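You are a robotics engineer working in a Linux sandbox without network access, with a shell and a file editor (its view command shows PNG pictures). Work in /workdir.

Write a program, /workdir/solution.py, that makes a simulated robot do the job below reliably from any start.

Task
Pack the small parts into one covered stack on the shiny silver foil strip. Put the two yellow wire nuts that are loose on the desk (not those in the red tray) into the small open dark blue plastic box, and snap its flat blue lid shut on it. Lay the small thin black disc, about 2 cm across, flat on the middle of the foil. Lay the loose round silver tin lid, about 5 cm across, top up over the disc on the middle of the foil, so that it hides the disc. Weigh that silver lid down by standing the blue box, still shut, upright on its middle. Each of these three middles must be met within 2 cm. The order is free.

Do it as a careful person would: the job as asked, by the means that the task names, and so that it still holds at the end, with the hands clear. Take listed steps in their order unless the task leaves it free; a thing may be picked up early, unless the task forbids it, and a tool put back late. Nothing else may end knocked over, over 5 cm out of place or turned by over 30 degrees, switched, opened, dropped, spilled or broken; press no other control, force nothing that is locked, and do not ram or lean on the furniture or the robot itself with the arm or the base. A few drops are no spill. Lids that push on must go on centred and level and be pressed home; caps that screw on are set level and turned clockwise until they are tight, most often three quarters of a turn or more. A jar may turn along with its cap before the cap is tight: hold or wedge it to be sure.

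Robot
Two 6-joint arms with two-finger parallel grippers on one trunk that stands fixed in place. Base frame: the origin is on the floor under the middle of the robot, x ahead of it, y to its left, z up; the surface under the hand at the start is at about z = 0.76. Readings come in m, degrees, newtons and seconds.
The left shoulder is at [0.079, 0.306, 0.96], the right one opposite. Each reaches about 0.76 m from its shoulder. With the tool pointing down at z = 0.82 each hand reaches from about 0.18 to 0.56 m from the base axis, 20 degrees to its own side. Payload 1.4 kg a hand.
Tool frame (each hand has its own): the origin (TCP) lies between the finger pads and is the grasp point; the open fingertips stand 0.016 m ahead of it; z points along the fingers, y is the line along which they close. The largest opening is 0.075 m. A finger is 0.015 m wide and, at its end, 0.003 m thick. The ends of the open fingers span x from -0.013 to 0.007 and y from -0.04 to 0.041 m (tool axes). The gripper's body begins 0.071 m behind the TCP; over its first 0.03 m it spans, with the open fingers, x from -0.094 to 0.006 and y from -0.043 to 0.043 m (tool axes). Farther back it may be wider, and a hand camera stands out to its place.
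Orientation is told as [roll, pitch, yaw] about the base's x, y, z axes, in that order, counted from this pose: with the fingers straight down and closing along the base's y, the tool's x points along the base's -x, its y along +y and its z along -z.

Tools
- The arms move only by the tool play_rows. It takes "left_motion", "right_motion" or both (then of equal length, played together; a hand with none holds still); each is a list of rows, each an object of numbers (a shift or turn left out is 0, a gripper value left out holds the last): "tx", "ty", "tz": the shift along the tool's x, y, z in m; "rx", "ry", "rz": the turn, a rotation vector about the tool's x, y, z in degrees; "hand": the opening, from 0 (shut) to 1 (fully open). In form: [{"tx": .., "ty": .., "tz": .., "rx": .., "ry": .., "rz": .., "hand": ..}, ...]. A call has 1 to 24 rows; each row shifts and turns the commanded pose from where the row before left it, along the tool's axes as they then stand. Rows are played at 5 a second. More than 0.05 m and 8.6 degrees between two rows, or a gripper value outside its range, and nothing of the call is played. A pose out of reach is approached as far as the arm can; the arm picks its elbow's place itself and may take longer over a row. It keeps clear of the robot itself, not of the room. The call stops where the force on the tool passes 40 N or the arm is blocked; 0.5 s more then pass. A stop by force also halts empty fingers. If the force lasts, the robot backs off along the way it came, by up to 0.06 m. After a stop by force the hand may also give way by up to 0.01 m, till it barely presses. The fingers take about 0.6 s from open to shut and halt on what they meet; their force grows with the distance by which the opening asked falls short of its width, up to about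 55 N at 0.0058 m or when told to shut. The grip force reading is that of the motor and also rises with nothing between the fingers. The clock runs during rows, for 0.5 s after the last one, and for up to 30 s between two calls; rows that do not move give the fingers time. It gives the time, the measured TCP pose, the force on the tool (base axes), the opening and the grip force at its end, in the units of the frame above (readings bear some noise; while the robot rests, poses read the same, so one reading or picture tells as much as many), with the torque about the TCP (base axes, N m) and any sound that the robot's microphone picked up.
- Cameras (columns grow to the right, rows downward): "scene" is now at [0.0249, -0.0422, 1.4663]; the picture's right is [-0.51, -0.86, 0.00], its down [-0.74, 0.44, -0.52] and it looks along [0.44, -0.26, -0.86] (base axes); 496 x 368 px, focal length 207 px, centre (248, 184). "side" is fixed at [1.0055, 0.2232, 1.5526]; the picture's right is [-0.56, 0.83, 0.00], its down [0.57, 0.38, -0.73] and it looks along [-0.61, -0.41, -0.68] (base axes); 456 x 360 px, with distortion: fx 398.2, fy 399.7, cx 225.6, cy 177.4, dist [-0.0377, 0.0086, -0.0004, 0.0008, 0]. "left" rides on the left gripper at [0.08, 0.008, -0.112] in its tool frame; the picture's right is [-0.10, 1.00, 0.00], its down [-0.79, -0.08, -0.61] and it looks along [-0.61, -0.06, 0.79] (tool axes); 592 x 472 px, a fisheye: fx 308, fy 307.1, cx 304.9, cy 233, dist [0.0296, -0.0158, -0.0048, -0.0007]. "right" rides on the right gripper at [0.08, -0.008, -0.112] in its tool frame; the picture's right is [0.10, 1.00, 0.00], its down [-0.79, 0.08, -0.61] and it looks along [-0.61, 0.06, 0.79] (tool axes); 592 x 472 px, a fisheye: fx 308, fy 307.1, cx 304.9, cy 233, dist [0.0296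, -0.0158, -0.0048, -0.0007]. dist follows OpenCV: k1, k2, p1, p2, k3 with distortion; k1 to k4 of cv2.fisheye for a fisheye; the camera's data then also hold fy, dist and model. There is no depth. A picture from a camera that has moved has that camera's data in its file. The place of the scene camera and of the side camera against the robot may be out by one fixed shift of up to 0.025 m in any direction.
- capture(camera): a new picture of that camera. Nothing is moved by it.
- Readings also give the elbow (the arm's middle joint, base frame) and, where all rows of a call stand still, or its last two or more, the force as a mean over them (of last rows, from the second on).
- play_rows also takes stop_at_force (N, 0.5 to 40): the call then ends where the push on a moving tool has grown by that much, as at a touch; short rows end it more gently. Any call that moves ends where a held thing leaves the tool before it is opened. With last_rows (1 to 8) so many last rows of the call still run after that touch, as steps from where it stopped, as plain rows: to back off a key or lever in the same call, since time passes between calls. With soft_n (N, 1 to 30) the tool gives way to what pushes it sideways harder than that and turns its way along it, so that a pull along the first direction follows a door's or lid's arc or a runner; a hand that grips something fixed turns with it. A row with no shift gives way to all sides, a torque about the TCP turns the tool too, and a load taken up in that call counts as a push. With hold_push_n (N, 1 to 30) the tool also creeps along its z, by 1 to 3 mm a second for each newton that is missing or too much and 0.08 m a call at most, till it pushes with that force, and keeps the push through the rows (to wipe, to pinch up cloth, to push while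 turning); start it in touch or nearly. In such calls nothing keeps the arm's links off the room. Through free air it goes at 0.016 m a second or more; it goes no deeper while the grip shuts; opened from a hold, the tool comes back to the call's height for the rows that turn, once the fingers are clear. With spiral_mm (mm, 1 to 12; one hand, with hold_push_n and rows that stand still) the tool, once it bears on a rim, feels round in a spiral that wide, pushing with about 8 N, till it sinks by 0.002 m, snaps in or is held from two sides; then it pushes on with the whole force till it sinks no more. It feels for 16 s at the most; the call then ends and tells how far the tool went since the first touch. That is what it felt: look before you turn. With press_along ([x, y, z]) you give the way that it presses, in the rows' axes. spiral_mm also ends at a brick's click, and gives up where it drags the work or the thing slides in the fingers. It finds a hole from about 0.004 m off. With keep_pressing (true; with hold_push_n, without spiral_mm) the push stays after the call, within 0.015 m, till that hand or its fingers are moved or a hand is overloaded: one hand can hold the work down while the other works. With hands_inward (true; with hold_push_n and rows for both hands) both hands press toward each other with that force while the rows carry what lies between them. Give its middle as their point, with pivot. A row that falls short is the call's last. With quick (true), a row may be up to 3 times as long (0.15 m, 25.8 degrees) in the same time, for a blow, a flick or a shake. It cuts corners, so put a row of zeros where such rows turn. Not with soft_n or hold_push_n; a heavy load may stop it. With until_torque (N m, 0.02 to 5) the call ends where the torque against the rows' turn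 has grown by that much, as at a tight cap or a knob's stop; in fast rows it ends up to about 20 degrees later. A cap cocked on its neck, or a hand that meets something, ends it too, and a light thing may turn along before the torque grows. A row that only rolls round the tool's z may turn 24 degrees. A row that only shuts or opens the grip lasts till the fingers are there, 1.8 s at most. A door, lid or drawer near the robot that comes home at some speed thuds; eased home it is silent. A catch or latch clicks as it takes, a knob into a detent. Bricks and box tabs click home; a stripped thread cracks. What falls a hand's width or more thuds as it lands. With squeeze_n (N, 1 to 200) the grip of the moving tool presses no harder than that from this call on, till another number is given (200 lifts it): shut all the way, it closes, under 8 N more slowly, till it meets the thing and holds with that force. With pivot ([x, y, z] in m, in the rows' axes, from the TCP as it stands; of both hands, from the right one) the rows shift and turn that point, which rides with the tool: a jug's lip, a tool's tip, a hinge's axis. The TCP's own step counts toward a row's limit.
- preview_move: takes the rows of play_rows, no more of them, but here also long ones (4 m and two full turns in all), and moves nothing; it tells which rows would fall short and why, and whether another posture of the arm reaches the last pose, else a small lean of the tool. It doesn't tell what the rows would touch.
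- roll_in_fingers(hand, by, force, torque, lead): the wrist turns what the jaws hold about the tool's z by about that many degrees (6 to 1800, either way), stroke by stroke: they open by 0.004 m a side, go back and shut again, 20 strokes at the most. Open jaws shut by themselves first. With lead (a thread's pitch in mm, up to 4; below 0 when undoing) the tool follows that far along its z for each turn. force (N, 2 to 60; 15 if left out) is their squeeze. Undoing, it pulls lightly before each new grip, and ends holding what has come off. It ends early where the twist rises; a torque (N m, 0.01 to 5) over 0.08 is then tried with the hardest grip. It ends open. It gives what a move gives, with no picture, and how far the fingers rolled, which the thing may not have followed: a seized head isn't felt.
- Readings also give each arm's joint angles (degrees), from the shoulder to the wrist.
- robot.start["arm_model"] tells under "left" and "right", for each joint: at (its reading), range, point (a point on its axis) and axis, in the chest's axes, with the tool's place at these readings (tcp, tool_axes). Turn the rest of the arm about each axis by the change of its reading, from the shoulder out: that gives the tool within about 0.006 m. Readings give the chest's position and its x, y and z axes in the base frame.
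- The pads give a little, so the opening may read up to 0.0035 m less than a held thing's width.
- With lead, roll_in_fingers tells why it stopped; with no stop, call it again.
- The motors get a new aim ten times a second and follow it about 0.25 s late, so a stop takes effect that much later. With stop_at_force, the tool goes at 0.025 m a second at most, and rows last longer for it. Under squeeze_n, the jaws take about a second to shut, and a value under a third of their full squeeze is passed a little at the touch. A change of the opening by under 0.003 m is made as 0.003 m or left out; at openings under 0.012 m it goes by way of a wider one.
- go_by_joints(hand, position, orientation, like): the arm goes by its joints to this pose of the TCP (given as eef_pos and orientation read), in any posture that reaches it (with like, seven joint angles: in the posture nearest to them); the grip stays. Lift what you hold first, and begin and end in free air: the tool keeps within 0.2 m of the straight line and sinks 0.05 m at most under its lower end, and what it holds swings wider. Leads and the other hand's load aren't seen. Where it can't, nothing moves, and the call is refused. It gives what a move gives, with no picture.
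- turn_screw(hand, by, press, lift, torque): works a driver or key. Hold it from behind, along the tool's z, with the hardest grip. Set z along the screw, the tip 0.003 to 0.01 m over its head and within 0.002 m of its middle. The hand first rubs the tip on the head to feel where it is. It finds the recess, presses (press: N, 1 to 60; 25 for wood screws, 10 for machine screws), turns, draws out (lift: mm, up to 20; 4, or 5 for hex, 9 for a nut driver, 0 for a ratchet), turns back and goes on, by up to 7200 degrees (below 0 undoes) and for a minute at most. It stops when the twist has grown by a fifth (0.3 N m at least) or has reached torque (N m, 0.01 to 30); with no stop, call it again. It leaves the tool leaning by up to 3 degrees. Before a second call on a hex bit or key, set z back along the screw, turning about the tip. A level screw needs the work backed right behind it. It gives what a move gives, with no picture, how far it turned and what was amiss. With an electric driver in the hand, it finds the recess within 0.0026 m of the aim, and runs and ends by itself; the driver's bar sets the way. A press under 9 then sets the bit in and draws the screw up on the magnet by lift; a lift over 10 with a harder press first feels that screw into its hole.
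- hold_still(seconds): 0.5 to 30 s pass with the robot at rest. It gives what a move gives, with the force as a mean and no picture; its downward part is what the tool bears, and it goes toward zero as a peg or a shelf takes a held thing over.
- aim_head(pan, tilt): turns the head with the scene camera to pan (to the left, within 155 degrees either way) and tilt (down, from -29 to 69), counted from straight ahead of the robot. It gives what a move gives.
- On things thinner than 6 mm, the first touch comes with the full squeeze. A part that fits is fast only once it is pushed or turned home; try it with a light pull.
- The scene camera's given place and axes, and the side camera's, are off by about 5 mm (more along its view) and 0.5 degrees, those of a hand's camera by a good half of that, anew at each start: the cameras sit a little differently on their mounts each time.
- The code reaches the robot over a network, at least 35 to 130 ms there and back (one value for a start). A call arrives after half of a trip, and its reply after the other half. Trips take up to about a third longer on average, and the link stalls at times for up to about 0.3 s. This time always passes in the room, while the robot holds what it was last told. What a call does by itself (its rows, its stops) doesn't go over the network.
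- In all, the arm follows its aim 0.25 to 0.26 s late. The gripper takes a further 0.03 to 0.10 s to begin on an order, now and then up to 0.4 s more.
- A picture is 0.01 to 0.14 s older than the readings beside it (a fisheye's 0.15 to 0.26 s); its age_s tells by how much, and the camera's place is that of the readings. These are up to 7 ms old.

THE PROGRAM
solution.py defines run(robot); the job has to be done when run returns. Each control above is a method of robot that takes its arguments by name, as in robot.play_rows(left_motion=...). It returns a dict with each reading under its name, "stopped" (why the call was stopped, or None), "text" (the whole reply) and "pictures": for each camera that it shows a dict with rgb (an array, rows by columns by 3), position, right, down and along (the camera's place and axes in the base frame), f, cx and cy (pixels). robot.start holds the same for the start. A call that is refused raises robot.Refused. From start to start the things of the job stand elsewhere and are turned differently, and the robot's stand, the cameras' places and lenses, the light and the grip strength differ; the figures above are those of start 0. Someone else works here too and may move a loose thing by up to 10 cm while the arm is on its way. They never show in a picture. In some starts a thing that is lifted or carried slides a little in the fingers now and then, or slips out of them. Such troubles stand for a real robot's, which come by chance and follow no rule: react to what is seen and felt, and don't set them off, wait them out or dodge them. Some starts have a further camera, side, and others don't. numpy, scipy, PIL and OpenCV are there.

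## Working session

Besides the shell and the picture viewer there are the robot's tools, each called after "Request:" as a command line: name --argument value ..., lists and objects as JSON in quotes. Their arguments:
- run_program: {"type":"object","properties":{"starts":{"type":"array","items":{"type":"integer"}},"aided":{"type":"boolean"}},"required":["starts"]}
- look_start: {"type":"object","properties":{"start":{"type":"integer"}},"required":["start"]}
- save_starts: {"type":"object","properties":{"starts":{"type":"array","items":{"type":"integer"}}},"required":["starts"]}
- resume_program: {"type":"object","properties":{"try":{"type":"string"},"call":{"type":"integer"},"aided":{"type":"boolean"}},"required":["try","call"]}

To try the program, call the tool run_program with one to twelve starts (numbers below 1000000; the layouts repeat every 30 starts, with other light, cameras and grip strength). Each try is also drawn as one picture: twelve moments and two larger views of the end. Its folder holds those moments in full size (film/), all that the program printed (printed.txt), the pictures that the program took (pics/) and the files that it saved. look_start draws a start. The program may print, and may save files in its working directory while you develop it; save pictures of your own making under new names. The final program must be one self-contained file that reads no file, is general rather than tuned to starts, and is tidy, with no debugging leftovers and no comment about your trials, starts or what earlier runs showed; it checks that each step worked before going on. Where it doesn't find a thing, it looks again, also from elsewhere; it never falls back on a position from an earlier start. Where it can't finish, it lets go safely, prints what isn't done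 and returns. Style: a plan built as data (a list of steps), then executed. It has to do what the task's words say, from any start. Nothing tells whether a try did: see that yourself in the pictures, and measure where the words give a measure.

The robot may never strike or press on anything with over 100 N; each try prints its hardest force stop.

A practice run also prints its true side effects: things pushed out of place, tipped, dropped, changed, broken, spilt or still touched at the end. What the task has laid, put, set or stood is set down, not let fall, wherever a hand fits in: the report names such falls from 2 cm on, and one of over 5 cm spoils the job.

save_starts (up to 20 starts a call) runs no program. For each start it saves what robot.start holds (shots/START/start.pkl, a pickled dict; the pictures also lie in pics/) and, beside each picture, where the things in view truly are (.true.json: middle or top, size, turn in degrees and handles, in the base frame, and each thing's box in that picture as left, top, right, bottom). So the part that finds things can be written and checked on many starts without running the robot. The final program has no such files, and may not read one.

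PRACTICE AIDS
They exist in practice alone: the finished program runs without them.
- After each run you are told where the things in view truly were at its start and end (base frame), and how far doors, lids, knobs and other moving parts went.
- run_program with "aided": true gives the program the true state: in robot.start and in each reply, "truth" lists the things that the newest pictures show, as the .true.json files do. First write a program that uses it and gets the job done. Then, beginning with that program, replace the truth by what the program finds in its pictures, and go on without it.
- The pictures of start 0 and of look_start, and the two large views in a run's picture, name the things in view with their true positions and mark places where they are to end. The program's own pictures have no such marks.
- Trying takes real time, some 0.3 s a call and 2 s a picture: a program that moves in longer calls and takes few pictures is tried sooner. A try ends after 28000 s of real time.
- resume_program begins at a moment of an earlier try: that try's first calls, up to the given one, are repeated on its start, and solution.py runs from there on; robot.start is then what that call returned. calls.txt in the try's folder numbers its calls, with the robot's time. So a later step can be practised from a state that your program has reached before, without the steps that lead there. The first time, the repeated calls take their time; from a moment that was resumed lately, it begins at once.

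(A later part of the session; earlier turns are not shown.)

```bash
cd /workdir; cat src/50_things.py src/60_scene.py
```

```text
# ---------------------------------------------------------------- finding things

def ring(length, width, corner, z):
    """A rectangle with round corners at height z; its long side lies along x."""
    angles = (np.arange(4)[:, None] + np.linspace(0, 1, 7)).ravel() * np.pi / 2
    signs = np.repeat([(1, 1), (-1, 1), (-1, -1), (1, -1)], 7, axis=0)
    return at_height(signs * [length / 2 - corner, width / 2 - corner] + corner * heading(angles).T, z)


def circle(diameter, z):
    return ring(diameter, diameter, diameter / 2, z)


@dataclass(eq=False)
class Shape:
    """What a thing looks like and how it is held. Its origin is the middle of its underside."""
    size: tuple            # length, width and height
    rings: list            # the outline of these is sought in pictures
    colours: tuple         # the pixel masks that it shows in
    contrast: tuple        # a sum of red, green and blue that is greater on it than around it
    round: bool = False
    slop: float = 0.0      # how far its real outline may stray from the drawn one
    grip: float = 0.0      # how high above its underside the fingertips take it
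    squeeze: float = 15.0  # newtons

    def __post_init__(self):
        self.length, self.width, self.height = self.size
        self.points = np.concatenate(self.rings)
        corner = self.width / 2 if self.round else 0.003
        self.solid = np.concatenate([ring(self.length, self.width, corner, z) for z in (0, self.height)])


BLUISH, YELLOWISH = (-1, 0.3, 0.7), (0, 1, -1)
NUT_RINGS = [circle(0.011, 0.001), circle(0.0075, 0.0165), circle(0.004, 0.0185)]
BOX_RINGS = [ring(0.0606, 0.0266, 0.004, 0), ring(0.0638, 0.0298, 0.0045, 0.03), ring(0.0638, 0.0298, 0.0045, 0.0423)]
NUT = Shape((0.011, 0.011, 0.018), NUT_RINGS, ("yellow",), YELLOWISH, round=True, grip=0.009, squeeze=10)
FALLEN_NUT = Shape((0.018, 0.011, 0.011),
                   [(part[:, [2, 1, 0]] - [0.0095, 0, 0]) @ turn([0, -6 * DEG, 0]) + [0, 0, 0.0046] for part in NUT_RINGS],
                   ("yellow",), YELLOWISH, grip=0.0015, squeeze=10)
OPEN_BOX = Shape((0.064, 0.030, 0.042), BOX_RINGS, ("blue", "plain"), BLUISH, grip=0.022)
SHUT_BOX = Shape((0.066, 0.032, 0.048), BOX_RINGS + [ring(0.065, 0.031, 0.005, 0.046)], ("blue", "plain"), BLUISH,
                 grip=0.024, squeeze=20)
BOX_LID = Shape((0.066, 0.032, 0.006), [ring(0.065, 0.031, 0.005, 0.004)], ("blue", "plain"), BLUISH, squeeze=20)
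DISC = Shape((0.022, 0.022, 0.006), [circle(0.022, z) for z in (0, 0.006)], ("dark",), (-1.1, 0, 0.8),
             round=True, grip=0.0005)
TIN_LID = Shape((0.051, 0.051, 0.010), [circle(0.0482, 0.010)], ("light",), (0, 0, 1), round=True, grip=0.002)
FOIL = Shape((0.152, 0.044, 0.010), [ring(0.147, 0.038, 0.002, 0.007)], ("plain",), (-0.8, 0.2, 1), slop=0.003)


def standing(x, y, yaw=0.0, z=DESK):
    return frame(turn([0, 0, yaw]), [x, y, z])


def yaw_of(pose):
    return np.arctan2(pose[1, 0], pose[0, 0])


def outline(shape, pose, eye, count=72):
    """Points of the shape, in its own frame, spread evenly along its outline as seen from eye."""
    rays = apply(pose, shape.points) - eye
    flat = rays[:, :2] / np.maximum(-rays[:, 2:], 1e-3)
    hull = cv2.convexHull(flat.astype(np.float32), returnPoints=False)[:, 0]
    hull = np.r_[hull, hull[0]]
    run = np.r_[0, np.cumsum(np.linalg.norm(np.diff(flat[hull], axis=0), axis=1))]
    steps = np.linspace(0, run[-1], count, endpoint=False)
    return np.stack([np.interp(steps, run, column) for column in shape.points[hull].T], 1)


@dataclass(eq=False)
class Sighting:
    shape: Shape
    pose: np.ndarray
    score: float           # from 0 to 1: how well the picture bears it out


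def find_edges(view, shape, pose, reach):
    """The outline's points, their outward directions in the picture, the pixels of the edges
    found within `reach` pixels of them, and how clear these edges are."""
    points = outline(shape, pose, view.pose[:3, 3])
    pixels = view.project(apply(pose, points))
    along = np.roll(pixels, -1, 0) - np.roll(pixels, 1, 0)
    outward = along[:, ::-1] * [1, -1] / np.linalg.norm(along, axis=1, keepdims=True)
    outward *= np.sign((outward * (pixels - pixels.mean(0))).sum())
    offsets = np.arange(-reach - 1, reach + 1.1, 0.5)
    lines = sample(view.colour, pixels[:, None] + offsets[:, None] * outward[:, None])
    signal = lines @ shape.contrast
    fall = signal[:, :-4] - signal[:, 4:]
    best = (fall * np.exp(-0.5 * (offsets[2:-2] / reach) ** 2))[:, 1:-1].argmax(1) + 1
    before, peak, after = (fall[np.arange(len(fall)), best + i] for i in (-1, 0, 1))
    offset = offsets[best + 2] + np.clip(0.25 * (after - before) / np.maximum(2 * peak - before - after, 1e-6), -0.5, 0.5)
    clear = np.clip(peak / (0.15 * lines.mean((1, 2)) + 1), 0, 1)
    return points, outward, pixels + offset[:, None] * outward, clear


def fit(view, free, shape, start, spread=None, axes=np.eye(3)):
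    """Move the shape from `start` until its outline lies on the picture's edges, where the mask
    `free` lets them show. `spread` says how far it may shift along and turn about `axes`; by
    default it slides on its support."""
    if spread is None:
        spread = [0.02, 0.02, 0, 0, 0, 0 if shape.round else 0.5]
    spread = np.asarray(spread)
    scale = view.focal[0] / np.linalg.norm(start[:3, 3] - view.pose[:3, 3])
    tolerance = 0.6 + scale * shape.slop

    def posed(change):
        change = change * spread
        return frame(turn(axes @ change[3:]) @ start[:3, :3], start[:3, 3] + axes @ change[:3])

    change = np.zeros(6)
    for reach in (max(4, round(0.005 * scale)), 4, 3, 2.5, 2.5):
        points, outward, edges, clear = find_edges(view, shape, posed(change), reach + round(tolerance))
        shown = marked(free, view.project(apply(posed(change), points)))
        misses = [((view.project(apply(posed(change + step), points)) - edges) * outward).sum(1)
                  for step in np.r_[np.zeros((1, 6)), 1e-4 * np.eye(6)]]
        miss, slopes = misses[0], (np.array(misses[1:]) - misses[0]).T / 1e-4
        weights = shown * clear ** 2 / (max(tolerance, reach - 2.5) ** 2 + miss ** 2)
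        change -= np.linalg.solve(slopes.T * weights @ slopes + np.eye(6), slopes.T @ (weights * miss) + change)
    pose = posed(change)
    pixels = view.project(apply(pose, points))
    inside = np.concatenate([pixels.mean(0) + part * (pixels - pixels.mean(0)) for part in (0.25, 0.5, 0.75)])
    inside = inside[marked(free, inside)]
    if shown.mean() < 0.5 or not len(inside):
        return Sighting(shape, pose, 0.0)
    edged = (clear * np.exp(-0.5 * (miss / (tolerance + 0.6)) ** 2))[shown].mean()
    filled = np.mean([marked(view.masks[name], inside).mean() for name in shape.colours])
    return Sighting(shape, pose, edged * filled)


def patch_moments(polygon):
    """The middle and the covariance of a polygon's area."""
    m = cv2.moments((polygon[:, :2] * 1000).astype(np.float32))
    area = max(m["m00"], 1e-9)
    return (np.array([m["m10"], m["m01"]]) / area / 1000,
            np.array([[m["mu20"], m["mu11"]], [m["mu11"], m["mu02"]]]) / area / 1e6)


def candidates(view, shape, z):
    """Poses at which the shape would cover a patch of its colour."""
    eye, level = view.pose[:3, 3], z + shape.height / 2

    def drawn(pose):
        points = apply(pose, outline(shape, pose, eye, 32))
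        return patch_moments(eye + (points - eye) * (level - eye[2]) / (points[:, 2:] - eye[2]))

    for name in shape.colours:
        mask = cv2.morphologyEx(view.showing(name), cv2.MORPH_OPEN, disk(1))
        mask = cv2.morphologyEx(cv2.morphologyEx(mask, cv2.MORPH_CLOSE, disk(2)), cv2.MORPH_OPEN, disk(2))
        for contour in cv2.findContours(mask, cv2.RETR_LIST, cv2.CHAIN_APPROX_NONE)[0]:
            middle, cover = patch_moments(view.on_plane(contour[:, 0], level))
            if len(contour) < 12 or view.slant(middle) > 1.6:
                continue
            if not 0.2 < np.trace(cover) / np.trace(drawn(standing(*middle, 0, z))[1]) < 3:
                continue
            options = []
            for yaw in [0] if shape.round else np.arange(0, 360 if shape is FALLEN_NUT else 180, 10) * DEG:
                centre, spread = drawn(standing(*middle, yaw, z))
                options.append((np.linalg.norm(spread - cover) / np.linalg.norm(spread), yaw, 2 * middle - centre))
            mismatch, yaw, place = min(options, key=lambda option: option[0])
            if mismatch < 0.65:
                yield standing(*place, yaw, z)


def apart(pose, other):
    return np.linalg.norm(pose[:2, 3] - other[:2, 3])


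# ---------------------------------------------------------------- the scene

CONVINCING = 0.55                              # the score from which a sighting is believed
RELIEF_STEP = 2                                # map cells to one cell of the height map
CLUTTER_LEVELS = [0.14, 0.11, 0.09, 0.07, 0.055, 0.045, 0.035, 0.025, 0.018, 0.012, 0.007, 0.003]


@dataclass(eq=False)
class Thing:
    name: str
    shapes: tuple                  # the ways in which it may lie
    shape: Shape = None
    pose: np.ndarray = None        # where it was last seen or left
    known: bool = False            # it has not been missed there since
    seen_in: View = None
    cover: "Thing" = None          # what it is inside of, under, or part of

    @property
    def place(self):
        return self.pose[:2, 3]

    @property
    def top(self):
        return self.pose[2, 3] + (0.002 if self.shape is FOIL else self.shape.height)

    def solid(self):
        return apply(self.pose, self.shape.solid)

    def spans(self, pose):
        """Whether that pose's origin lies over or under this thing."""
        local = np.abs((np.linalg.inv(self.pose) @ pose)[:2, 3])
        return (local < [self.shape.length / 2, self.shape.width / 2]).all()


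@dataclass(eq=False)
class Hold:
    """A thing between the fingers."""
    arm: Arm
    thing: Thing
    pose: np.ndarray               # in the tool's frame
    span: float                    # its width along the closing line

    def solid(self):
        return apply(self.pose, self.thing.shape.solid)

    def level_lean(self):
        """The lean of the hand at which the thing is level."""
        return np.arctan2(-self.pose[0, 2], -self.pose[2, 2])


def relief_cells(points):
    cells = np.round((points[..., :2] - MAP_ORIGIN) / (RELIEF_STEP * CELL)).astype(int)
    return np.clip(cells, 0, np.array(MAP_SHAPE) // RELIEF_STEP - 1)


class Relief:
    """The heights of everything on the desk, to keep the hand clear of."""

    def __init__(self, clutter, things):
        heights = clutter.copy()
        for thing in things:
            footprint = np.zeros_like(heights)
            corners = cv2.convexHull(relief_cells(thing.solid())[:, ::-1].astype(np.int32))
            cv2.fillConvexPoly(footprint, corners, thing.solid()[:, 2].max() - DESK)
            heights = np.maximum(heights, footprint)
        self.heights, self.grown = heights, {}

    def depth(self, points, margin):
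        """How deep these points reach into the relief, with all in it grown sideways by the margin."""
        if margin not in self.grown:
            self.grown[margin] = cv2.dilate(self.heights, disk(round(margin / (RELIEF_STEP * CELL))))
        return (DESK + self.grown[margin][tuple(relief_cells(points).T)] - points[:, 2]).max()

    def crowding(self, points):
        """A cost for standing close to things."""
        near, loose, wide = (max(self.depth(points, margin), 0) / 0.003 for margin in (0.002, 0.006, 0.014))
        return 10 * near + 4 * min(loose, 1) + min(wide, 1)


class Scene:
    """What is known of the things on the desk."""

    def __init__(self, things):
        self.things, self.hold, self.clutter = things, None, None

    def exposed(self, *but):
        held = self.hold and self.hold.thing
        return [thing for thing in self.things if thing.known and not thing.cover and thing not in (held, *but)]

    def relief(self, *but):
        return Relief(self.clutter, self.exposed(*but))

    def free_pixels(self, view, thing, top):
        """Where a thing with its top at this height is hidden neither by the robot nor by taller things."""
        hidden = np.zeros_like(view.hidden)
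        for other in self.exposed(thing):
            if other.top > top:
                view.paint(hidden, other.solid())
        if self.hold and self.hold.arm is view.arm and self.hold.thing is not thing:
            view.paint(hidden, apply(view.tool(), self.hold.solid()))
        return 1 - (view.hidden | cv2.dilate(hidden, disk(3)))

    def in_sight(self, view, thing):
        """The share of the thing's outline that this view should show well."""
        if view.slant(thing.place) > 1.5:
            return 0.0
        pixels = view.project(apply(thing.pose, outline(thing.shape, thing.pose, view.pose[:3, 3])))
        return marked(self.free_pixels(view, thing, thing.top), pixels).mean()

    def refit(self, view, thing, shape, pose, spread=None):
        top = Thing(thing.name, (), shape, pose).top
        return fit(view, self.free_pixels(view, thing, top), shape, pose, spread)

    def support(self, thing, shape, pose):
        """The height at which a thing of this shape would come to rest there."""
        under = [other.top for other in self.exposed(thing)
                 if other.spans(pose) and other.shape.length > shape.width / 2]
        return DESK if shape is FOIL else max([DESK] + under)

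    def plausible(self, view, thing, sighting):
        """A thing of the job rests on another one or has bare wood around it."""
        shape, pose = sighting.shape, sighting.pose
        support = self.support(thing, shape, pose)
        if abs(support - pose[2, 3]) > 0.004:
            return False
        if thing.pose is not None and self.clutter[tuple(relief_cells(pose[:3, 3]))] > 0.01:
            return False
        around = view.project(apply(pose, ring(shape.length + 0.02, shape.width + 0.02, 0.01, 0)))
        return support > DESK or marked(view.masks["wood"], around).mean() > 0.3

    def best_sighting(self, thing, views, shapes):
        """The place where these views agree best that the thing lies."""
        levels = [DESK]
        if thing.pose is not None:
            levels += [other.top for other in self.exposed(thing)
                       if other.top > DESK + 0.004 and apart(other.pose, thing.pose) < 0.1]
        options = []
        for shape, level, view in itertools.product(shapes, levels, views):
            for pose in candidates(view, shape, level):
                sighting = self.refit(view, thing, shape, pose)
                if sighting.score > 0.4 and self.plausible(view, thing, sighting):
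                    options.append(sighting)
        tried, best = [], Sighting(None, None, 0.0)
        for option in sorted(options, key=lambda option: -option.score):
            if not any(option.shape is other.shape and np.abs(difference(option.pose, other.pose)[:3]).max() < 0.004
                       for other in tried):
                tried.append(option)
                best = max(best, self.poll(thing, option, views), key=lambda sighting: sighting.score)
        return best

    def search(self, thing, views):
        sighting = self.best_sighting(thing, views, thing.shapes)
        if sighting.score > CONVINCING:
            thing.shape, thing.pose, thing.known = sighting.shape, sighting.pose, True
        return thing.known

    def poll(self, thing, option, views):
        """The sighting, judged and refined by all the views that should show it."""
        trial = Thing(thing.name, (), option.shape, option.pose)
        votes = [self.refit(view, thing, option.shape, option.pose) for view in views
                 if self.in_sight(view, trial) > 0.7]
        agreeing = [vote for vote in votes if apart(vote.pose, option.pose) < 0.003 + 2 * option.shape.slop]
        if len(agreeing) < min(2, len(views)):
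            return Sighting(option.shape, option.pose, 0.0)
        shift = np.median([difference(vote.pose, option.pose) for vote in agreeing], axis=0)
        pose = frame(turn(shift[3:]) @ option.pose[:3, :3], option.pose[:3, 3] + shift[:3])
        return Sighting(option.shape, pose, sum(vote.score for vote in agreeing) / len(votes))

    def map_clutter(self, views):
        """Carve the height of all else on the desk: a place is free where the ground shows through it."""
        size = tuple(side // RELIEF_STEP for side in MAP_SHAPE)
        ballots = []
        for view in views:
            mask = np.zeros_like(view.hidden)
            for thing in self.exposed():
                view.paint(mask, thing.solid())
            through = cv2.dilate(mask, disk(3)) | view.masks["ground"]
            ballots.append(np.float32(np.where(through, 1, -0.5) * (1 - view.hidden)))
        self.clutter = np.full(size, CLUTTER_LEVELS[0], np.float32)
        for level in CLUTTER_LEVELS[1:]:
            points = at_height(cell_places(8), DESK + level)
            votes = sum(sample(ballot, cv2.resize(view.project(points).astype(np.float32), size[::-1]))
                        for view, ballot in zip(views, ballots))
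            self.clutter[votes > 0.9] = level if level > CLUTTER_LEVELS[-1] else 0
        self.clutter = np.maximum(self.clutter, cv2.dilate(self.clutter * (self.clutter > 0.03), disk(3)))
        self.clutter[:relief_cells(np.array([PLATE_EDGE, 0]))[0] + 1] = PLATE_TOP - DESK

    def update(self, view):
        """Follow the things that a new picture shows, and notice those that have moved or are gone."""
        for thing in sorted(self.exposed(), key=lambda thing: -thing.top):
            share = self.in_sight(view, thing)
            if share < 0.55:
                continue
            sighting = self.refit(view, thing, thing.shape, thing.pose)
            if sighting.score < 0.75:
                elsewhere = self.best_sighting(thing, [view], [thing.shape])
                if elsewhere.score > max(sighting.score + 0.1, 0.7) and apart(elsewhere.pose, thing.pose) < 0.13:
                    sighting = elsewhere
            if sighting.score > CONVINCING:
                thing.pose, thing.seen_in = sighting.pose, view
            elif sighting.score < 0.3 and share > 0.8 and view.slant(thing.place) < 1:
                thing.known = False

    def update_hold(self, view):
        """Measure how the held lid sits between the fingers."""
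        hold, tool = self.hold, view.tool()
        if hold.thing.shape is BOX_LID:
            sighting = fit(view, 1 - view.hidden, BOX_LID, tool @ hold.pose, [0.005, 0.0005, 0, 0, 0, 0.01], tool[:3, :3])
            if sighting.score > CONVINCING:
                hold.pose = np.linalg.inv(tool) @ sighting.pose
```

```bash
cd /workdir; cat src/70_plan.py src/80_work.py
```

```text
# ---------------------------------------------------------------- choosing hand poses

LEANS = np.radians([0, 12, -12, 24, -24, 36])
YAWS = np.radians(np.arange(-180, 181, 15))
HOVER = DESK + 0.06                            # empty fingers travel no lower than this
CLEARANCE = 0.012


@dataclass(eq=False)
class Stance:
    """A pose for taking or leaving a thing, the opening for it, and what it costs."""
    aim: np.ndarray
    opening: float
    cost: float = 0.0


def arm_cost(arm, aim):
    """How awkward it is for the arm to come down to this aim; infinite if it cannot."""
    roll = abs(aim[3] - arm.bearing(aim))
    ease = min(arm.ease(aim), arm.ease(raised(aim, 0.05))) if roll < 120 * DEG else -1
    if ease < 4 * DEG:
        return np.inf
    return 2 * max(0, 1 - ease / (15 * DEG)) + abs(aim[4]) / (15 * DEG) + roll / (180 * DEG)


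def cheapest(arm, stances, relief):
    """The best of these stances once the arm's ease and the hand's room are counted in, or None."""
    for stance in stances:
        stance.cost += arm_cost(arm, stance.aim)
        if stance.cost < np.inf:
            stance.cost += relief.crowding(apply(tool_pose(stance.aim), hand_points(stance.opening)))
    return min((stance for stance in stances if stance.cost < 40), key=lambda stance: stance.cost, default=None)


def grasps(thing):
    """The ways of taking a thing, grouped by how it then lies in the hand: (span, stances)."""
    shape, yaw = thing.shape, yaw_of(thing.pose)
    half_turns = np.arange(-2, 3) * np.pi
    ways = [(shape.width, YAWS if shape.round else yaw + half_turns, 0.0)]
    if not shape.round and shape is not FALLEN_NUT:
        ways.append((shape.length, yaw + np.pi / 2 + half_turns, 1.0))
    for (span, yaws, cost), lean in itertools.product(ways, LEANS):
        z = thing.pose[2, 3] + shape.grip + 0.006 * abs(np.sin(lean))
        yield span, [Stance(np.r_[thing.place, z, yaw, lean], min(span + 0.02, MAX_OPENING), cost) for yaw in yaws]


def releases(hold, target, yaws):
    """The stances that leave the held thing level with the middle of its underside at target."""
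    stances = []
    for yaw in yaws:
        aim = np.r_[0, 0, 0, yaw, hold.level_lean()]
        aim[:3] = target - (tool_pose(aim) @ hold.pose)[:3, 3]
        stances.append(Stance(aim, min(hold.span + 0.008, MAX_OPENING)))
    return stances


def lowest_way(arm, goal, floor):
    """Aims that lead to above the goal, keeping as low as `floor` lets them; they swerve where that pays."""
    change = goal - arm.aim
    count = int(max(np.linalg.norm(change[:2]) / 0.018, np.linalg.norm(change[3:]) / (5 * DEG))) + 2
    parts, steps = np.linspace(0, 1, count)[:, None], np.arange(count)
    aside = heading(np.arctan2(change[1], change[0]) + np.pi / 2) * min(np.linalg.norm(change[:2]), 0.2)
    slopes = 0.012 * np.maximum(np.abs(steps - steps[:, None]) - 1, 0)
    ways = []
    for swerve in (0, 0.25, -0.25, 0.5, -0.5):
        aims = arm.aim + parts * change
        aims[:, :2] += swerve * np.sin(np.pi * parts) * aside
        floors = np.array([floor(aim) for aim in aims])
        floors[[0, -1]] = np.maximum(floors[[0, -1]], [arm.aim[2] - 0.012, goal[2]])
        aims[:, 2] = (floors - slopes).max(1)
        ways.append((aims[:, 2].mean() + 0.012 * abs(swerve), [*aims, np.r_[goal[:2], floors[-1], goal[3:]]]))
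    for _, aims in sorted(ways, key=lambda way: way[0]):
        if all(arm.ease(aim) > 0 for aim in aims):
            return aims
    raise Setback(f"the {arm.side} arm has no way there")


# ---------------------------------------------------------------- looking and handling

# The right hand's aims for a look over the desk, with the angles in degrees; the left hand mirrors
# them. The first three share one orientation, which the calibration starts from.
SURVEY = [(0.27, -0.12, 0.90, 0, 0), (0.34, -0.15, 0.95, 0, 0), (0.28, -0.20, 0.95, 0, 0),
          (0.235, -0.04, 0.93, 0, 0), (0.37, 0.02, 0.92, 35, 12), (0.31, -0.02, 0.89, 90, 0),
          (0.33, -0.12, 0.89, -50, 0), (0.46, -0.10, 0.92, 10, 28), (0.29, -0.18, 0.88, 0, -20),
          (0.33, -0.30, 0.90, 80, 0), (0.30, -0.36, 0.93, -20, 0)]
PARKED = (0.27, -0.40, 0.96, 0, 0)


def mirrored(arm, entry):
    return np.array(entry) * [1, -arm.sign, 1, -arm.sign * DEG, DEG]


class Worker:
    """Moves one arm at a time through the scene; the other one waits at its side."""

    def __init__(self, robot, things):
        self.robot, self.scene = robot, Scene(things)
        self.arms = [Arm(robot, side) for side in ("right", "left")]
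        self.calibration = Calibration(self.arms)
        self.views = {}                # each arm's latest
        self.busy = None
        self.failed_grasps = []

    # -- moving

    def floor(self, arm):
        """A function that tells how low the fingertips may pass at an aim."""
        relief, hold = self.scene.relief(), self.scene.hold
        points = np.concatenate([hand_points(arm.width)] + ([hold.solid()] if hold else []))
        return lambda aim: max(aim[2] + relief.depth(apply(tool_pose(aim), points), 0.014) + CLEARANCE,
                               DESK if hold else HOVER)

    def travel(self, arm, goal):
        """Rise, go across, and stop as low over the goal as is safe."""
        self.engage(arm)
        way = lowest_way(arm, goal, self.floor(arm))
        if way[0][2] > arm.aim[2] + 0.002:
            arm.move(raised(arm.aim, 0.002), way[0], pace=0.012)
        arm.move(*way[1:], pace=0.025)

    def engage(self, arm):
        if self.busy not in (None, arm):
            self.travel(self.busy, mirrored(self.busy, PARKED))
        self.busy = arm

    def open_to(self, arm, opening):
        if abs(arm.width - opening) > 0.003:
            arm.grip(opening)

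    # -- looking

    def picture(self, arm):
        arm.rest()
        self.views[arm] = View(arm, self.robot.capture(camera=arm.side)["pictures"][arm.side])
        return self.views[arm]

    def look(self, arm):
        view = self.picture(arm)
        self.calibration.add(view)
        if self.scene.hold:
            self.scene.update_hold(view)
        self.scene.update(view)
        return view

    def begin(self):
        """Calibrate both arms on the desk's grain, and find the things and the clutter."""
        for arm in self.arms:
            arm.move(mirrored(arm, PARKED))
        for arm in self.arms:
            views = []
            for entry in SURVEY:
                arm.move(mirrored(arm, entry))
                views.append(self.picture(arm))
            arm.move(mirrored(arm, PARKED))
            self.calibration.begin_arm(views)
        self.calibration.join_arms()
        self.calibration.anchor_to_plate()
        for arm in self.arms:
            arm.aim = arm.present_aim()
        self.take_stock(self.calibration.views)

    def take_stock(self, views):
        for thing in self.scene.things:
            if not thing.known:
                self.scene.search(thing, views)
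        self.scene.map_clutter(views)

    def survey_again(self):
        views = []
        for arm in self.arms:
            self.open_to(arm, MAX_OPENING)
            for entry in SURVEY:
                self.travel(arm, mirrored(arm, entry))
                views.append(self.look(arm))
        self.take_stock(views)

    def vantage(self, arm, thing, near, tried=(), steep=0.0):
        """The stance, like `near` but unlike those tried, from which the thing shows best.
        `steep` is the worth of having the camera straight above it."""
        floor, options = self.floor(arm), []
        for swing, ahead, lean in itertools.product(np.radians([0, 30, -30, 60, -60, 90, -90]),
                                                    (0, 0.03, 0.055, 0.08, 0.11), {near[4], 0.0, 24 * DEG}):
            aim = np.r_[thing.place + ahead * heading(near[3] + swing), DESK, near[3] + swing, lean]
            aim[2] = floor(aim)
            eye = (tool_pose(aim) @ arm.mount)[:2, 3]
            cost = (abs(swing) / (30 * DEG) + abs(lean - near[4]) / (12 * DEG) + ahead / 0.1 + (aim[2] - DESK) / 0.05
                    + steep * np.linalg.norm(eye - thing.place) / 0.03
                    + sum(4 * max(0, 1 - abs(aim[3] - other[3]) / (55 * DEG)) for other in tried))
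            options.append(Stance(aim, arm.width, cost))
        best = Stance(None, arm.width, np.inf)
        for option in sorted(options, key=lambda option: option.cost):
            if option.cost < best.cost and arm.ease(option.aim) > 2 * DEG:
                share = self.scene.in_sight(self.views[arm].foreseen(option.aim), thing)
                option.cost += 15 * max(0, 0.95 - share)
                best = min(best, option, key=lambda stance: stance.cost)
        return best

    def look_at(self, arm, thing, near, steep=0.0):
        """Get a close picture of the thing, trying other sides if need be."""
        tried = []
        while thing.known and len(tried) < 3:
            aim = self.vantage(arm, thing, near, tried, steep).aim
            if aim is None:
                break
            tried.append(aim)
            self.travel(arm, aim)
            view = self.look(arm)
            if thing.seen_in is view:
                return view
        thing.known = False
        raise Setback(f"the {thing.name} is not where it was")

    def nearest_arm(self, place):
        return min(self.arms, key=lambda arm: np.linalg.norm(place - arm.points[0, :2]) - 0.06 * (arm is self.busy))

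    def search_around(self, thing):
        """Look for the thing from several sides of where it was last."""
        arm, views = self.nearest_arm(thing.place), []
        self.open_to(arm, MAX_OPENING)
        middle = np.r_[max(thing.place[0], 0.22), thing.place[1]]
        for swing, ahead in ((0, 0.03), (55, 0.02), (-55, 0.02), (0, 0.09), (0, -0.04)):
            yaw = arm.bearing(middle) / 2 + swing * DEG
            aims = (np.r_[middle + ahead * heading(yaw) - back * heading(arm.bearing(middle)), DESK + 0.11, yaw, lean]
                    for back, lean in itertools.product((0, 0.05, 0.1), np.radians([0, 15, 30])))
            aim = next((aim for aim in aims if arm.ease(aim) > 4 * DEG), None)
            if aim is not None:
                self.travel(arm, aim)
                views.append(self.look(arm))
            if len(views) > 2 and self.scene.search(thing, views):
                break
        return thing.known

    # -- handling

    def plan(self, thing, placing):
        """The arm and the grasp that serve best for both taking and placing, or None."""
        here, there = self.scene.relief(thing), self.scene.relief(thing, *placing.touches())
        options = []
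        for arm in self.arms:
            for span, stances in grasps(thing):
                for stance in stances:
                    stance.cost += sum(3 for other, aim in self.failed_grasps if other is arm
                                       and np.abs(aim - stance.aim).max() < 20 * DEG
                                       and np.linalg.norm((aim - stance.aim)[:2]) < 0.01)
                grasp = cheapest(arm, stances, here)
                if grasp:
                    hold = Hold(arm, thing, np.linalg.inv(tool_pose(grasp.aim)) @ thing.pose, span)
                    release = cheapest(arm, placing.stances(hold), there)
                    if release:
                        options.append((grasp.cost + release.cost - 0.3 * (arm is self.busy), hold, grasp, release))
        for _, hold, grasp, release in sorted(options, key=lambda option: option[0]):
            self.engage(hold.arm)
            self.open_to(hold.arm, grasp.opening)
            if hold.arm.may_reach(grasp.aim) and hold.arm.may_reach(release.aim):
                return hold, grasp
        return None

    def lower(self, arm, aim):
        arm.move(*(raised(aim, height) for height in (0.008, 0.003, 0) if aim[2] + height < arm.aim[2]), pace=0.012)

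    def withdraw(self, arm):
        arm.move(raised(arm.aim, 0.003), raised(arm.aim, max(self.floor(arm)(arm.aim) - arm.aim[2], 0.01)), pace=0.012)

    def pick(self, hold, grasp):
        arm, thing = hold.arm, hold.thing
        planned = thing.pose
        self.look_at(arm, thing, grasp.aim)
        if apart(thing.pose, planned) > 0.005:
            raise Setback(f"the {thing.name} has moved")
        aim = np.r_[thing.place, grasp.aim[2:]]
        aim[3] += wrap(yaw_of(thing.pose) - yaw_of(planned), np.pi)
        self.travel(arm, aim)
        self.lower(arm, aim)
        arm.grip(0, squeeze_n=thing.shape.squeeze)
        if abs(arm.width - hold.span) > 0.006:
            self.failed_grasps.append((arm, grasp.aim))
            arm.grip(grasp.opening)
            thing.known = False
            raise Setback(f"the fingers missed the {thing.name}")
        hold.pose = np.linalg.inv(arm.tool()) @ thing.pose
        hold.pose[1, 3] = 0
        self.scene.hold = hold

    def best_release(self, placing):
        hold = self.scene.hold
        release = cheapest(hold.arm, placing.stances(hold), self.scene.relief(*placing.touches()))
        if not release:
            raise Setback(f"the {hold.thing.name} cannot be brought to its place")
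        return release

    def let_go(self, opening):
        hold, arm = self.scene.hold, self.scene.hold.arm
        self.check_grip()
        pose = arm.tool() @ hold.pose
        arm.grip(opening)
        self.scene.hold = None
        thing = hold.thing
        thing.pose = standing(*pose[:2, 3], yaw_of(pose), self.scene.support(thing, thing.shape, pose))
        self.withdraw(arm)

    def check_grip(self):
        hold = self.scene.hold
        if hold.arm.width < hold.span - 0.007:
            raise Setback(f"the {hold.thing.name} has slipped out")

    def carry(self, thing, placing):
        """Take the thing and place it; False if no arm can do both."""
        choice = self.plan(thing, placing)
        if choice:
            self.pick(*choice)
            placing.place(self, self.scene.hold)
        return bool(choice)

    def free_spot(self, thing, near):
        """The bare place on the desk nearest to `near` with room for this thing and the hand."""
        relief = self.scene.relief(thing)
        room = ring(*[thing.shape.length + 0.03] * 2, thing.shape.length / 2 + 0.015, DESK)
        room = np.concatenate([room * [part, part, 1] for part in (0.2, 0.6, 1)])
        for spot in sorted(self.calibration.proven_desk(), key=lambda spot: np.linalg.norm(spot - near)):
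            if relief.depth(room + [*spot, 0], 0.014) < 0.001:
                return spot
        raise Setback(f"there is no free place for the {thing.name}")

    def recover(self):
        """Get back to empty fingers in free air."""
        arm, hold = self.busy, self.scene.hold
        if hold and (arm.width < hold.span - 0.007 or "left the tool" in str(arm.reply["stopped"])):
            hold.thing.pose = standing(*(arm.tool() @ hold.pose)[:2, 3])
            hold.thing.known, self.scene.hold = False, None
        if arm and arm.astray:
            arm.regain_command()
        if self.scene.hold:
            OnDesk(self.free_spot(hold.thing, arm.aim[:2])).place(self, hold)
        if arm:
            self.withdraw(arm)
```

```bash
cd /workdir; cat src/85_place.py src/90_job.py; cat dev/tail.py dev/replay.py dev/ed.py dev/d3.py; ls runs | tail -30
```

```text
# ---------------------------------------------------------------- ways of placing

class OnDesk:
    """Set a thing down on a bare spot."""

    def __init__(self, spot):
        self.spot = spot

    def touches(self):
        return []

    def stances(self, hold):
        return releases(hold, np.r_[self.spot, DESK], YAWS)

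    def place(self, worker, hold):
        release = worker.best_release(self)
        worker.travel(hold.arm, release.aim)
        worker.lower(hold.arm, release.aim)
        worker.let_go(release.opening)


class OnTop:
    """Set a thing down on the middle of another one."""

    def __init__(self, scene, base):
        self.scene, self.base = scene, base

    def touches(self):
        return [self.base] + [thing for thing in self.scene.exposed() if apart(thing.pose, self.base.pose) < 0.02]

    def stances(self, hold):
        return releases(hold, np.r_[self.base.place, self.base.top], YAWS)

    def approach(self, worker, hold):
        worker.look_at(hold.arm, self.base, worker.best_release(self).aim)
        release = worker.best_release(self)
        worker.travel(hold.arm, release.aim)
        return release

    def place(self, worker, hold):
        release = self.approach(worker, hold)
        worker.lower(hold.arm, release.aim)
        worker.let_go(release.opening)
        worker.look_at(hold.arm, hold.thing, release.aim)

    def done(self, thing):
        return (thing.known and self.base.known and apart(thing.pose, self.base.pose) < 0.012
                and thing.pose[2, 3] > self.base.top - 0.004)


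class SnapOn(OnTop):
    """Press a lid onto its box until it snaps."""

    def stances(self, hold):
        askew = yaw_of(tool_pose([0, 0, 0, 0, hold.level_lean()]) @ hold.pose)
        yaws = wrap(yaw_of(self.base.pose) - askew, np.pi) + np.array([-np.pi, 0, np.pi])
        return releases(hold, np.r_[self.base.place, self.base.top], yaws)

    def place(self, worker, hold):
        arm = hold.arm
        for _ in range(3):
            release = self.approach(worker, hold)
            worker.lower(arm, raised(release.aim, 0.004))
            arm.settle(raised(release.aim, 0.004), 0.0004)
            arm.move(release.aim, pace=0.002)
            if self.press(arm):
                worker.let_go(release.opening)
                self.base.shape, self.base.shapes, hold.thing.cover = SHUT_BOX, (SHUT_BOX,), self.base
                worker.look_at(arm, self.base, release.aim)
                return
            worker.withdraw(arm)
        raise Setback(f"the {hold.thing.name} did not snap shut")

    def press(self, arm):
        snapped = False
        for force in (8, 16, 24):
            arm.push_down(force)
            snapped = "snap" in str(arm.reply.get("heard"))
            if snapped:
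                break
        arm.push_down(1)
        return snapped

    def done(self, thing):
        return thing.cover is self.base


class Inside(OnTop):
    """Lower a nut into the open box, as deep as the fingers go, and leave it at a free end."""
    ROOM = np.array([0.058, 0.025])           # of the box's opening, less a margin
    FLOOR = 0.004
    OPENING = 0.0122

    def contents(self):
        return [thing for thing in self.scene.things if thing.cover is self.base]

    def stances(self, hold):
        box, stances = self.base, []
        taken = np.mean([thing.pose[0, 3] for thing in self.contents()] or [0])
        for quarter, lean in itertools.product(range(-4, 5), LEANS):
            tool = tool_pose([0, 0, 0, quarter * np.pi / 2, lean])
            load = apply(tool, hold.solid())
            points = np.r_[apply(tool, finger_points(self.OPENING, 0.001)), load]
            drop = box.shape.height - self.FLOOR + load[:, 2].min()
            for depth in np.arange(drop - 0.014, 0.003, -0.001):
                sunk = points[points[:, 2] < depth, :2]
                low, high = -self.ROOM / 2 - sunk.min(0), self.ROOM / 2 - sunk.max(0)
                if (low <= high).all():
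                    along = max(np.clip([-0.018, 0.018], low[0], high[0]), key=lambda x: abs(x - taken))
                    place = apply(box.pose, np.array([along, (low[1] + high[1]) / 2, box.shape.height - depth]))
                    cost = (drop - depth - 0.014) / 0.002 + max(0, 0.016 - abs(along - taken)) / 0.002
                    stances.append(Stance(np.r_[place, yaw_of(box.pose) + quarter * np.pi / 2, lean], self.OPENING, cost))
                    break
        return stances

    def place(self, worker, hold):
        arm, box = hold.arm, self.base
        release = self.approach(worker, hold)
        arm.settle(arm.aim, 0.0007)
        worker.lower(arm, release.aim)
        worker.let_go(release.opening)
        nut = hold.thing
        nut.known = False
        if not self.find_inside(worker, arm, nut, release.aim):
            raise Setback(f"the {nut.name} is not in the box")

    def find_inside(self, worker, arm, nut, near):
        """Look down into the box; more yellow than its nuts so far can show means that this one is in."""
        box = self.base
        view = worker.look_at(arm, box, near, steep=3.0)
        places = at_height(np.mgrid[-0.03:0.03:0.0005, -0.013:0.013:0.0005].reshape(2, -1).T, 0.012)
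        yellow = marked(view.masks["warm"], view.project(apply(box.pose, places)))
        area = yellow.sum() * 0.0005 ** 2
        _note("yellow", area * 1e6)
        if area > 30e-6 + 100e-6 * len(self.contents()):
            nut.known, nut.cover = True, box
            nut.pose = standing(*places[yellow, :2].mean(0), 0, self.FLOOR)
        return nut.known

    def done(self, thing):
        return thing.cover is self.base


# ---------------------------------------------------------------- the job

THINGS = {                                     # in the order in which they are sought
    "blue box": (OPEN_BOX,),
    "blue lid": (BOX_LID,),
    "tin lid": (TIN_LID,),
    "black disc": (DISC,),
    "first wire nut": (NUT, FALLEN_NUT),
    "second wire nut": (NUT, FALLEN_NUT),
    "foil": (FOIL,),
}

PLAN = [                                       # thing, way of placing it, where
    ("first wire nut", Inside, "blue box"),
    ("second wire nut", Inside, "blue box"),
    ("blue lid", SnapOn, "blue box"),
    ("black disc", OnTop, "foil"),
    ("tin lid", OnTop, "foil"),
    ("blue box", OnTop, "tin lid"),
]
ATTEMPTS = 6


def locate(worker, thing):
    if not (thing.pose is not None and worker.search_around(thing)):
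        worker.survey_again()
    if not thing.known:
        raise Setback(f"the {thing.name} was not found")


def run(robot):
    things = {name: Thing(name, shapes) for name, shapes in THINGS.items()}
    worker = Worker(robot, list(things.values()))
    steps = [(things[name], way(worker.scene, things[base])) for name, way, base in PLAN]
    worker.begin()
    for thing, placing in steps:
        for _ in range(ATTEMPTS):
            try:
                for each in things.values():
                    if not each.known:
                        locate(worker, each)
                if placing.done(thing):
                    break
                if not worker.carry(thing, placing):
                    worker.carry(thing, OnDesk(worker.free_spot(thing, np.array([0.33, 0]))))
                if thing.shape is TIN_LID and placing.done(thing):
                    things["black disc"].cover = thing
            except Setback as setback:
                print("Setback:", setback)
                worker.recover()
        else:
            print("not done", thing.name)
            break
    worker.engage(None)


# ======== development wrapper
import pickle, time, traceback, zlib
_NAMES={'blue box':'blue pill box','blue lid':'blue pill box lid','tin lid':'wide screw tin lid','black disc':'lens cap','first wire nut':'yellow wire nut','second wire nut':'yellow wire nut','foil':'antistatic bag'}
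_CAP=330;_LOG=[];_NOTES=[];_ROB=[None]
def _note(*a):
    _NOTES.append('%4d '%len(_LOG)+' '.join(str(x) for x in a))
    if getattr(_ROB[0],'echo',False): print(_NOTES[-1])
def _f(v,k=1,d=1): return '['+' '.join(f'{x*k:.{d}f}' for x in np.ravel(v))+']'
def _aim(a): return _f(a[:3],1000,0)+_f(a[3:],1/DEG,0)
class _Rec:
    def __init__(s,r): s.r=r;s.start=r.start;s.Refused=r.Refused;s.truth=None
    def __getattr__(s,n):
        if n=='echo': return getattr(s.r,'__dict__',{}).get('echo',False)
        f=getattr(s.r,n)
        def g(**k):
            if len(_LOG)>_CAP: raise KeyboardInterrupt('cap')
            try: out=f(**k)
            except s.Refused as e: _LOG.append((n,k,('refused',str(e))));_note('REFUSED',n,e);raise
            keep=dict(out)
            if n!='capture': keep.pop('pictures',None);keep.pop('truth',None)
            else: s.truth=out.get('truth')
            _LOG.append((n,k,keep))
            if out.get('stopped') or out.get('heard'): _note('!!',n,out.get('stopped'),out.get('heard'))
            if n=='preview_move' and 'fall short' in out['text']: _note('preview:',out['text'][:200])
            return out
        return g
def _wrap(c,n,before=None,after=None):
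    f=getattr(c,n)
    def g(*a,**k):
        if before: before(*a,**k)
        r=f(*a,**k)
        if after: after(r,*a,**k)
        return r
    setattr(c,n,g)
def _tr(names):
    return ' '.join(f"{t['name'][-8:]}{_f(t['centre'],1000,0)}y{t.get('yaw')}t{t.get('tilt')}" for t in (_ROB[0].truth or []) if t['name'] in names)
_SC={}
def _after_refit(r,s,view,thing,*a): _SC.setdefault(thing.name,round(r.score,2))
def _after_look(v,w,arm):
    _note('look',arm.side,_aim(arm.aim),'slack',_f(v.slack[:3],1e3),_f(v.slack[3:],1/DEG,2),' '.join(f"{t.name.split()[0] if 'nut' in t.name else t.name.split()[-1]}:{_SC.get(t.name,'-')}{'' if t.seen_in is v else '?'}" for t in w.scene.things if t.name in _SC))
    if _ROB[0].truth: _note('     truth',_tr(set(_NAMES.values())))
    _note('     mine ',' '.join(f"{t.name.split()[-1]}{_f(t.pose[:3,3],1000)}y{yaw_of(t.pose)/DEG:.1f}" for t in w.scene.things if t.seen_in is v),('hold '+_f(w.scene.hold.pose[:3,3],1e3)+_f(turn_vector(w.scene.hold.pose[:3,:3]),1/DEG)) if w.scene.hold else '')
_wrap(Scene,'refit',after=_after_refit)
_wrap(Worker,'look',before=lambda *a:_SC.clear(),after=_after_look)
_wrap(Worker,'plan',after=lambda r,w,t,p:_note('PLAN',t.name,type(p).__name__,r and (r[0].arm.side,_aim(r[1].aim),r[0].span,round(float(r[1].cost),1))))
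_wrap(Worker,'best_release',after=lambda r,w,p:_note('release',_aim(r.aim),round(float(r.cost),1)))
_wrap(Worker,'lower',after=lambda r,w,arm,aim:_note('lowered err',_f((arm.present_aim()-aim)[:3],1e3),_f((arm.present_aim()-aim)[3:],1/DEG,2),'F',arm.reading('force')))
_wrap(Worker,'take_stock',after=lambda r,w,v:_note('stock',[(t.name,t.known and _f(t.place,1e3,0)) for t in w.scene.things],[_f(a.errors[6:9],1e3) for a in w.arms]))
_wrap(Worker,'recover',before=lambda w:_note('RECOVER',traceback.format_exc().strip().split('\n')[-1]))
_wrap(Scene,'search',after=lambda r,s,t,v:_note('search',t.name,len(v),r,r and (_f(t.pose[:3,3],1e3,0),t.shape is FALLEN_NUT)))
_wrap(View,'plate_edge',after=lambda r,v:_note('plate edge',round(r,4)))
_wrap(Arm,'grip',after=lambda r,a,o,**k:_note('grip',round(o,4),'->',a.width))
_N=[0]
_wrap(Arm,'settle',before=lambda a,aim,t:(_N.__setitem__(0,len(_LOG))),after=lambda r,a,aim,t:_note('settled',len(_LOG)-_N[0],_f((a.present_aim()-aim)[:3],1e3,2),_f((a.present_aim()-aim)[3:],1/DEG,2)))
_wrap(Arm,'push_down',after=lambda r,a,f:_note('push',f,_f((a.present_aim()-a.aim)[:3],1e3,2),a.reading('force'),a.reply.get('heard')))
_run=run
def run(robot):
    _LOG.clear();_NOTES.clear();r=_ROB[0]=_Rec(robot);t0=time.time()
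    try: _run(r)
    except BaseException as e:
        _note(traceback.format_exc())
        if r.echo: raise
        print('CRASH',traceback.format_exc()[-400:])
    finally:
        if not r.echo:
            _note('real',round(time.time()-t0),'cpu',round(time.process_time()))
            open('notes.txt','w').write('\n'.join(_NOTES)+'\n')
            open('log.z','wb').write(zlib.compress(pickle.dumps((robot.start,_LOG)),1))
"""Replay a recorded try offline with the present solution.py"""
import sys,pickle,zlib,numpy as np
sys.path.insert(0,'/workdir');sys.path.insert(0,'/workdir/dev')
import solution as S
from mont import mont
np.set_printoptions(precision=4,suppress=True,linewidth=200)
class Refused(Exception): pass
class End(BaseException): pass
class Fake:
    Refused=Refused
    def __init__(s,run,stop=None,echo=True):
        s.start,s.log=pickle.loads(zlib.decompress(open(run+'/log.z','rb').read()));s.i=0;s.echo=echo;s.stop=stop or len(s.log)
    def __getattr__(s,n):
        def g(**k):
            if s.i>=s.stop: raise End('end of log')
            m,kk,out=s.log[s.i]
            if m!=n: raise End(f'diverged at {s.i}: {n} for {m}')
            s.i+=1
            if isinstance(out,tuple): raise Refused(out[1])
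            return out
        return g
W=[];VIEWS=[]
_i=S.Worker.__init__
def init(s,*a): _i(s,*a);W.append(s)
S.Worker.__init__=init
def replay(run,stop=None,echo=False):
    import io,contextlib
    f=Fake(run,stop)
    with contextlib.redirect_stdout(sys.stdout if echo else io.StringIO()):
        try: S.run(f)
        except End as e: print(e,file=sys.stderr)
    return W[-1]
def gam(rgb,g=0.7): return (255*(rgb[...,::-1]/255.)**g).astype('uint8')
if __name__=='__main__': replay(sys.argv[1],int(sys.argv[2]) if len(sys.argv)>2 else None,True)
def sub(f,a,b):
    f='/workdir/src/'+f if '/' not in f else f
    s=open(f).read(); assert s.count(a)==1,(f,a,s.count(a)); open(f,'w').write(s.replace(a,b))
from replay import *
np.set_printoptions(precision=2)
D=S.DEG
op=S.Arm.play
def play(a,poses):
    q0=a.angles.copy();l0=a.lag();op(a,poses);i=S._LOG.__len__()
    if lo<=i<=hi:
        print(i,len(poses),'moved',(a.angles-q0)/D,'lag',a.lag()/D,'todo',(a.angles_for(a.aim,a.lag())-a.angles)/D,'err',(a.present_aim()-a.aim)[:3]*1e3)
S.Arm.play=play
lo,hi=map(int,sys.argv[2:4])
import io,contextlib
f=Fake(sys.argv[1],hi+1);S._note=lambda *a:None
try: S.run(f)
except End as e: print(e)
003_start2
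004_start2
005_start2
006_start2
007_start2
008_start2
009_start2
010_start0
010_start1
010_start21
010_start27
010_start29
010_start34
010_start38
010_start7
011_start27
012_start2
013_start2
014_start0
014_start2
```

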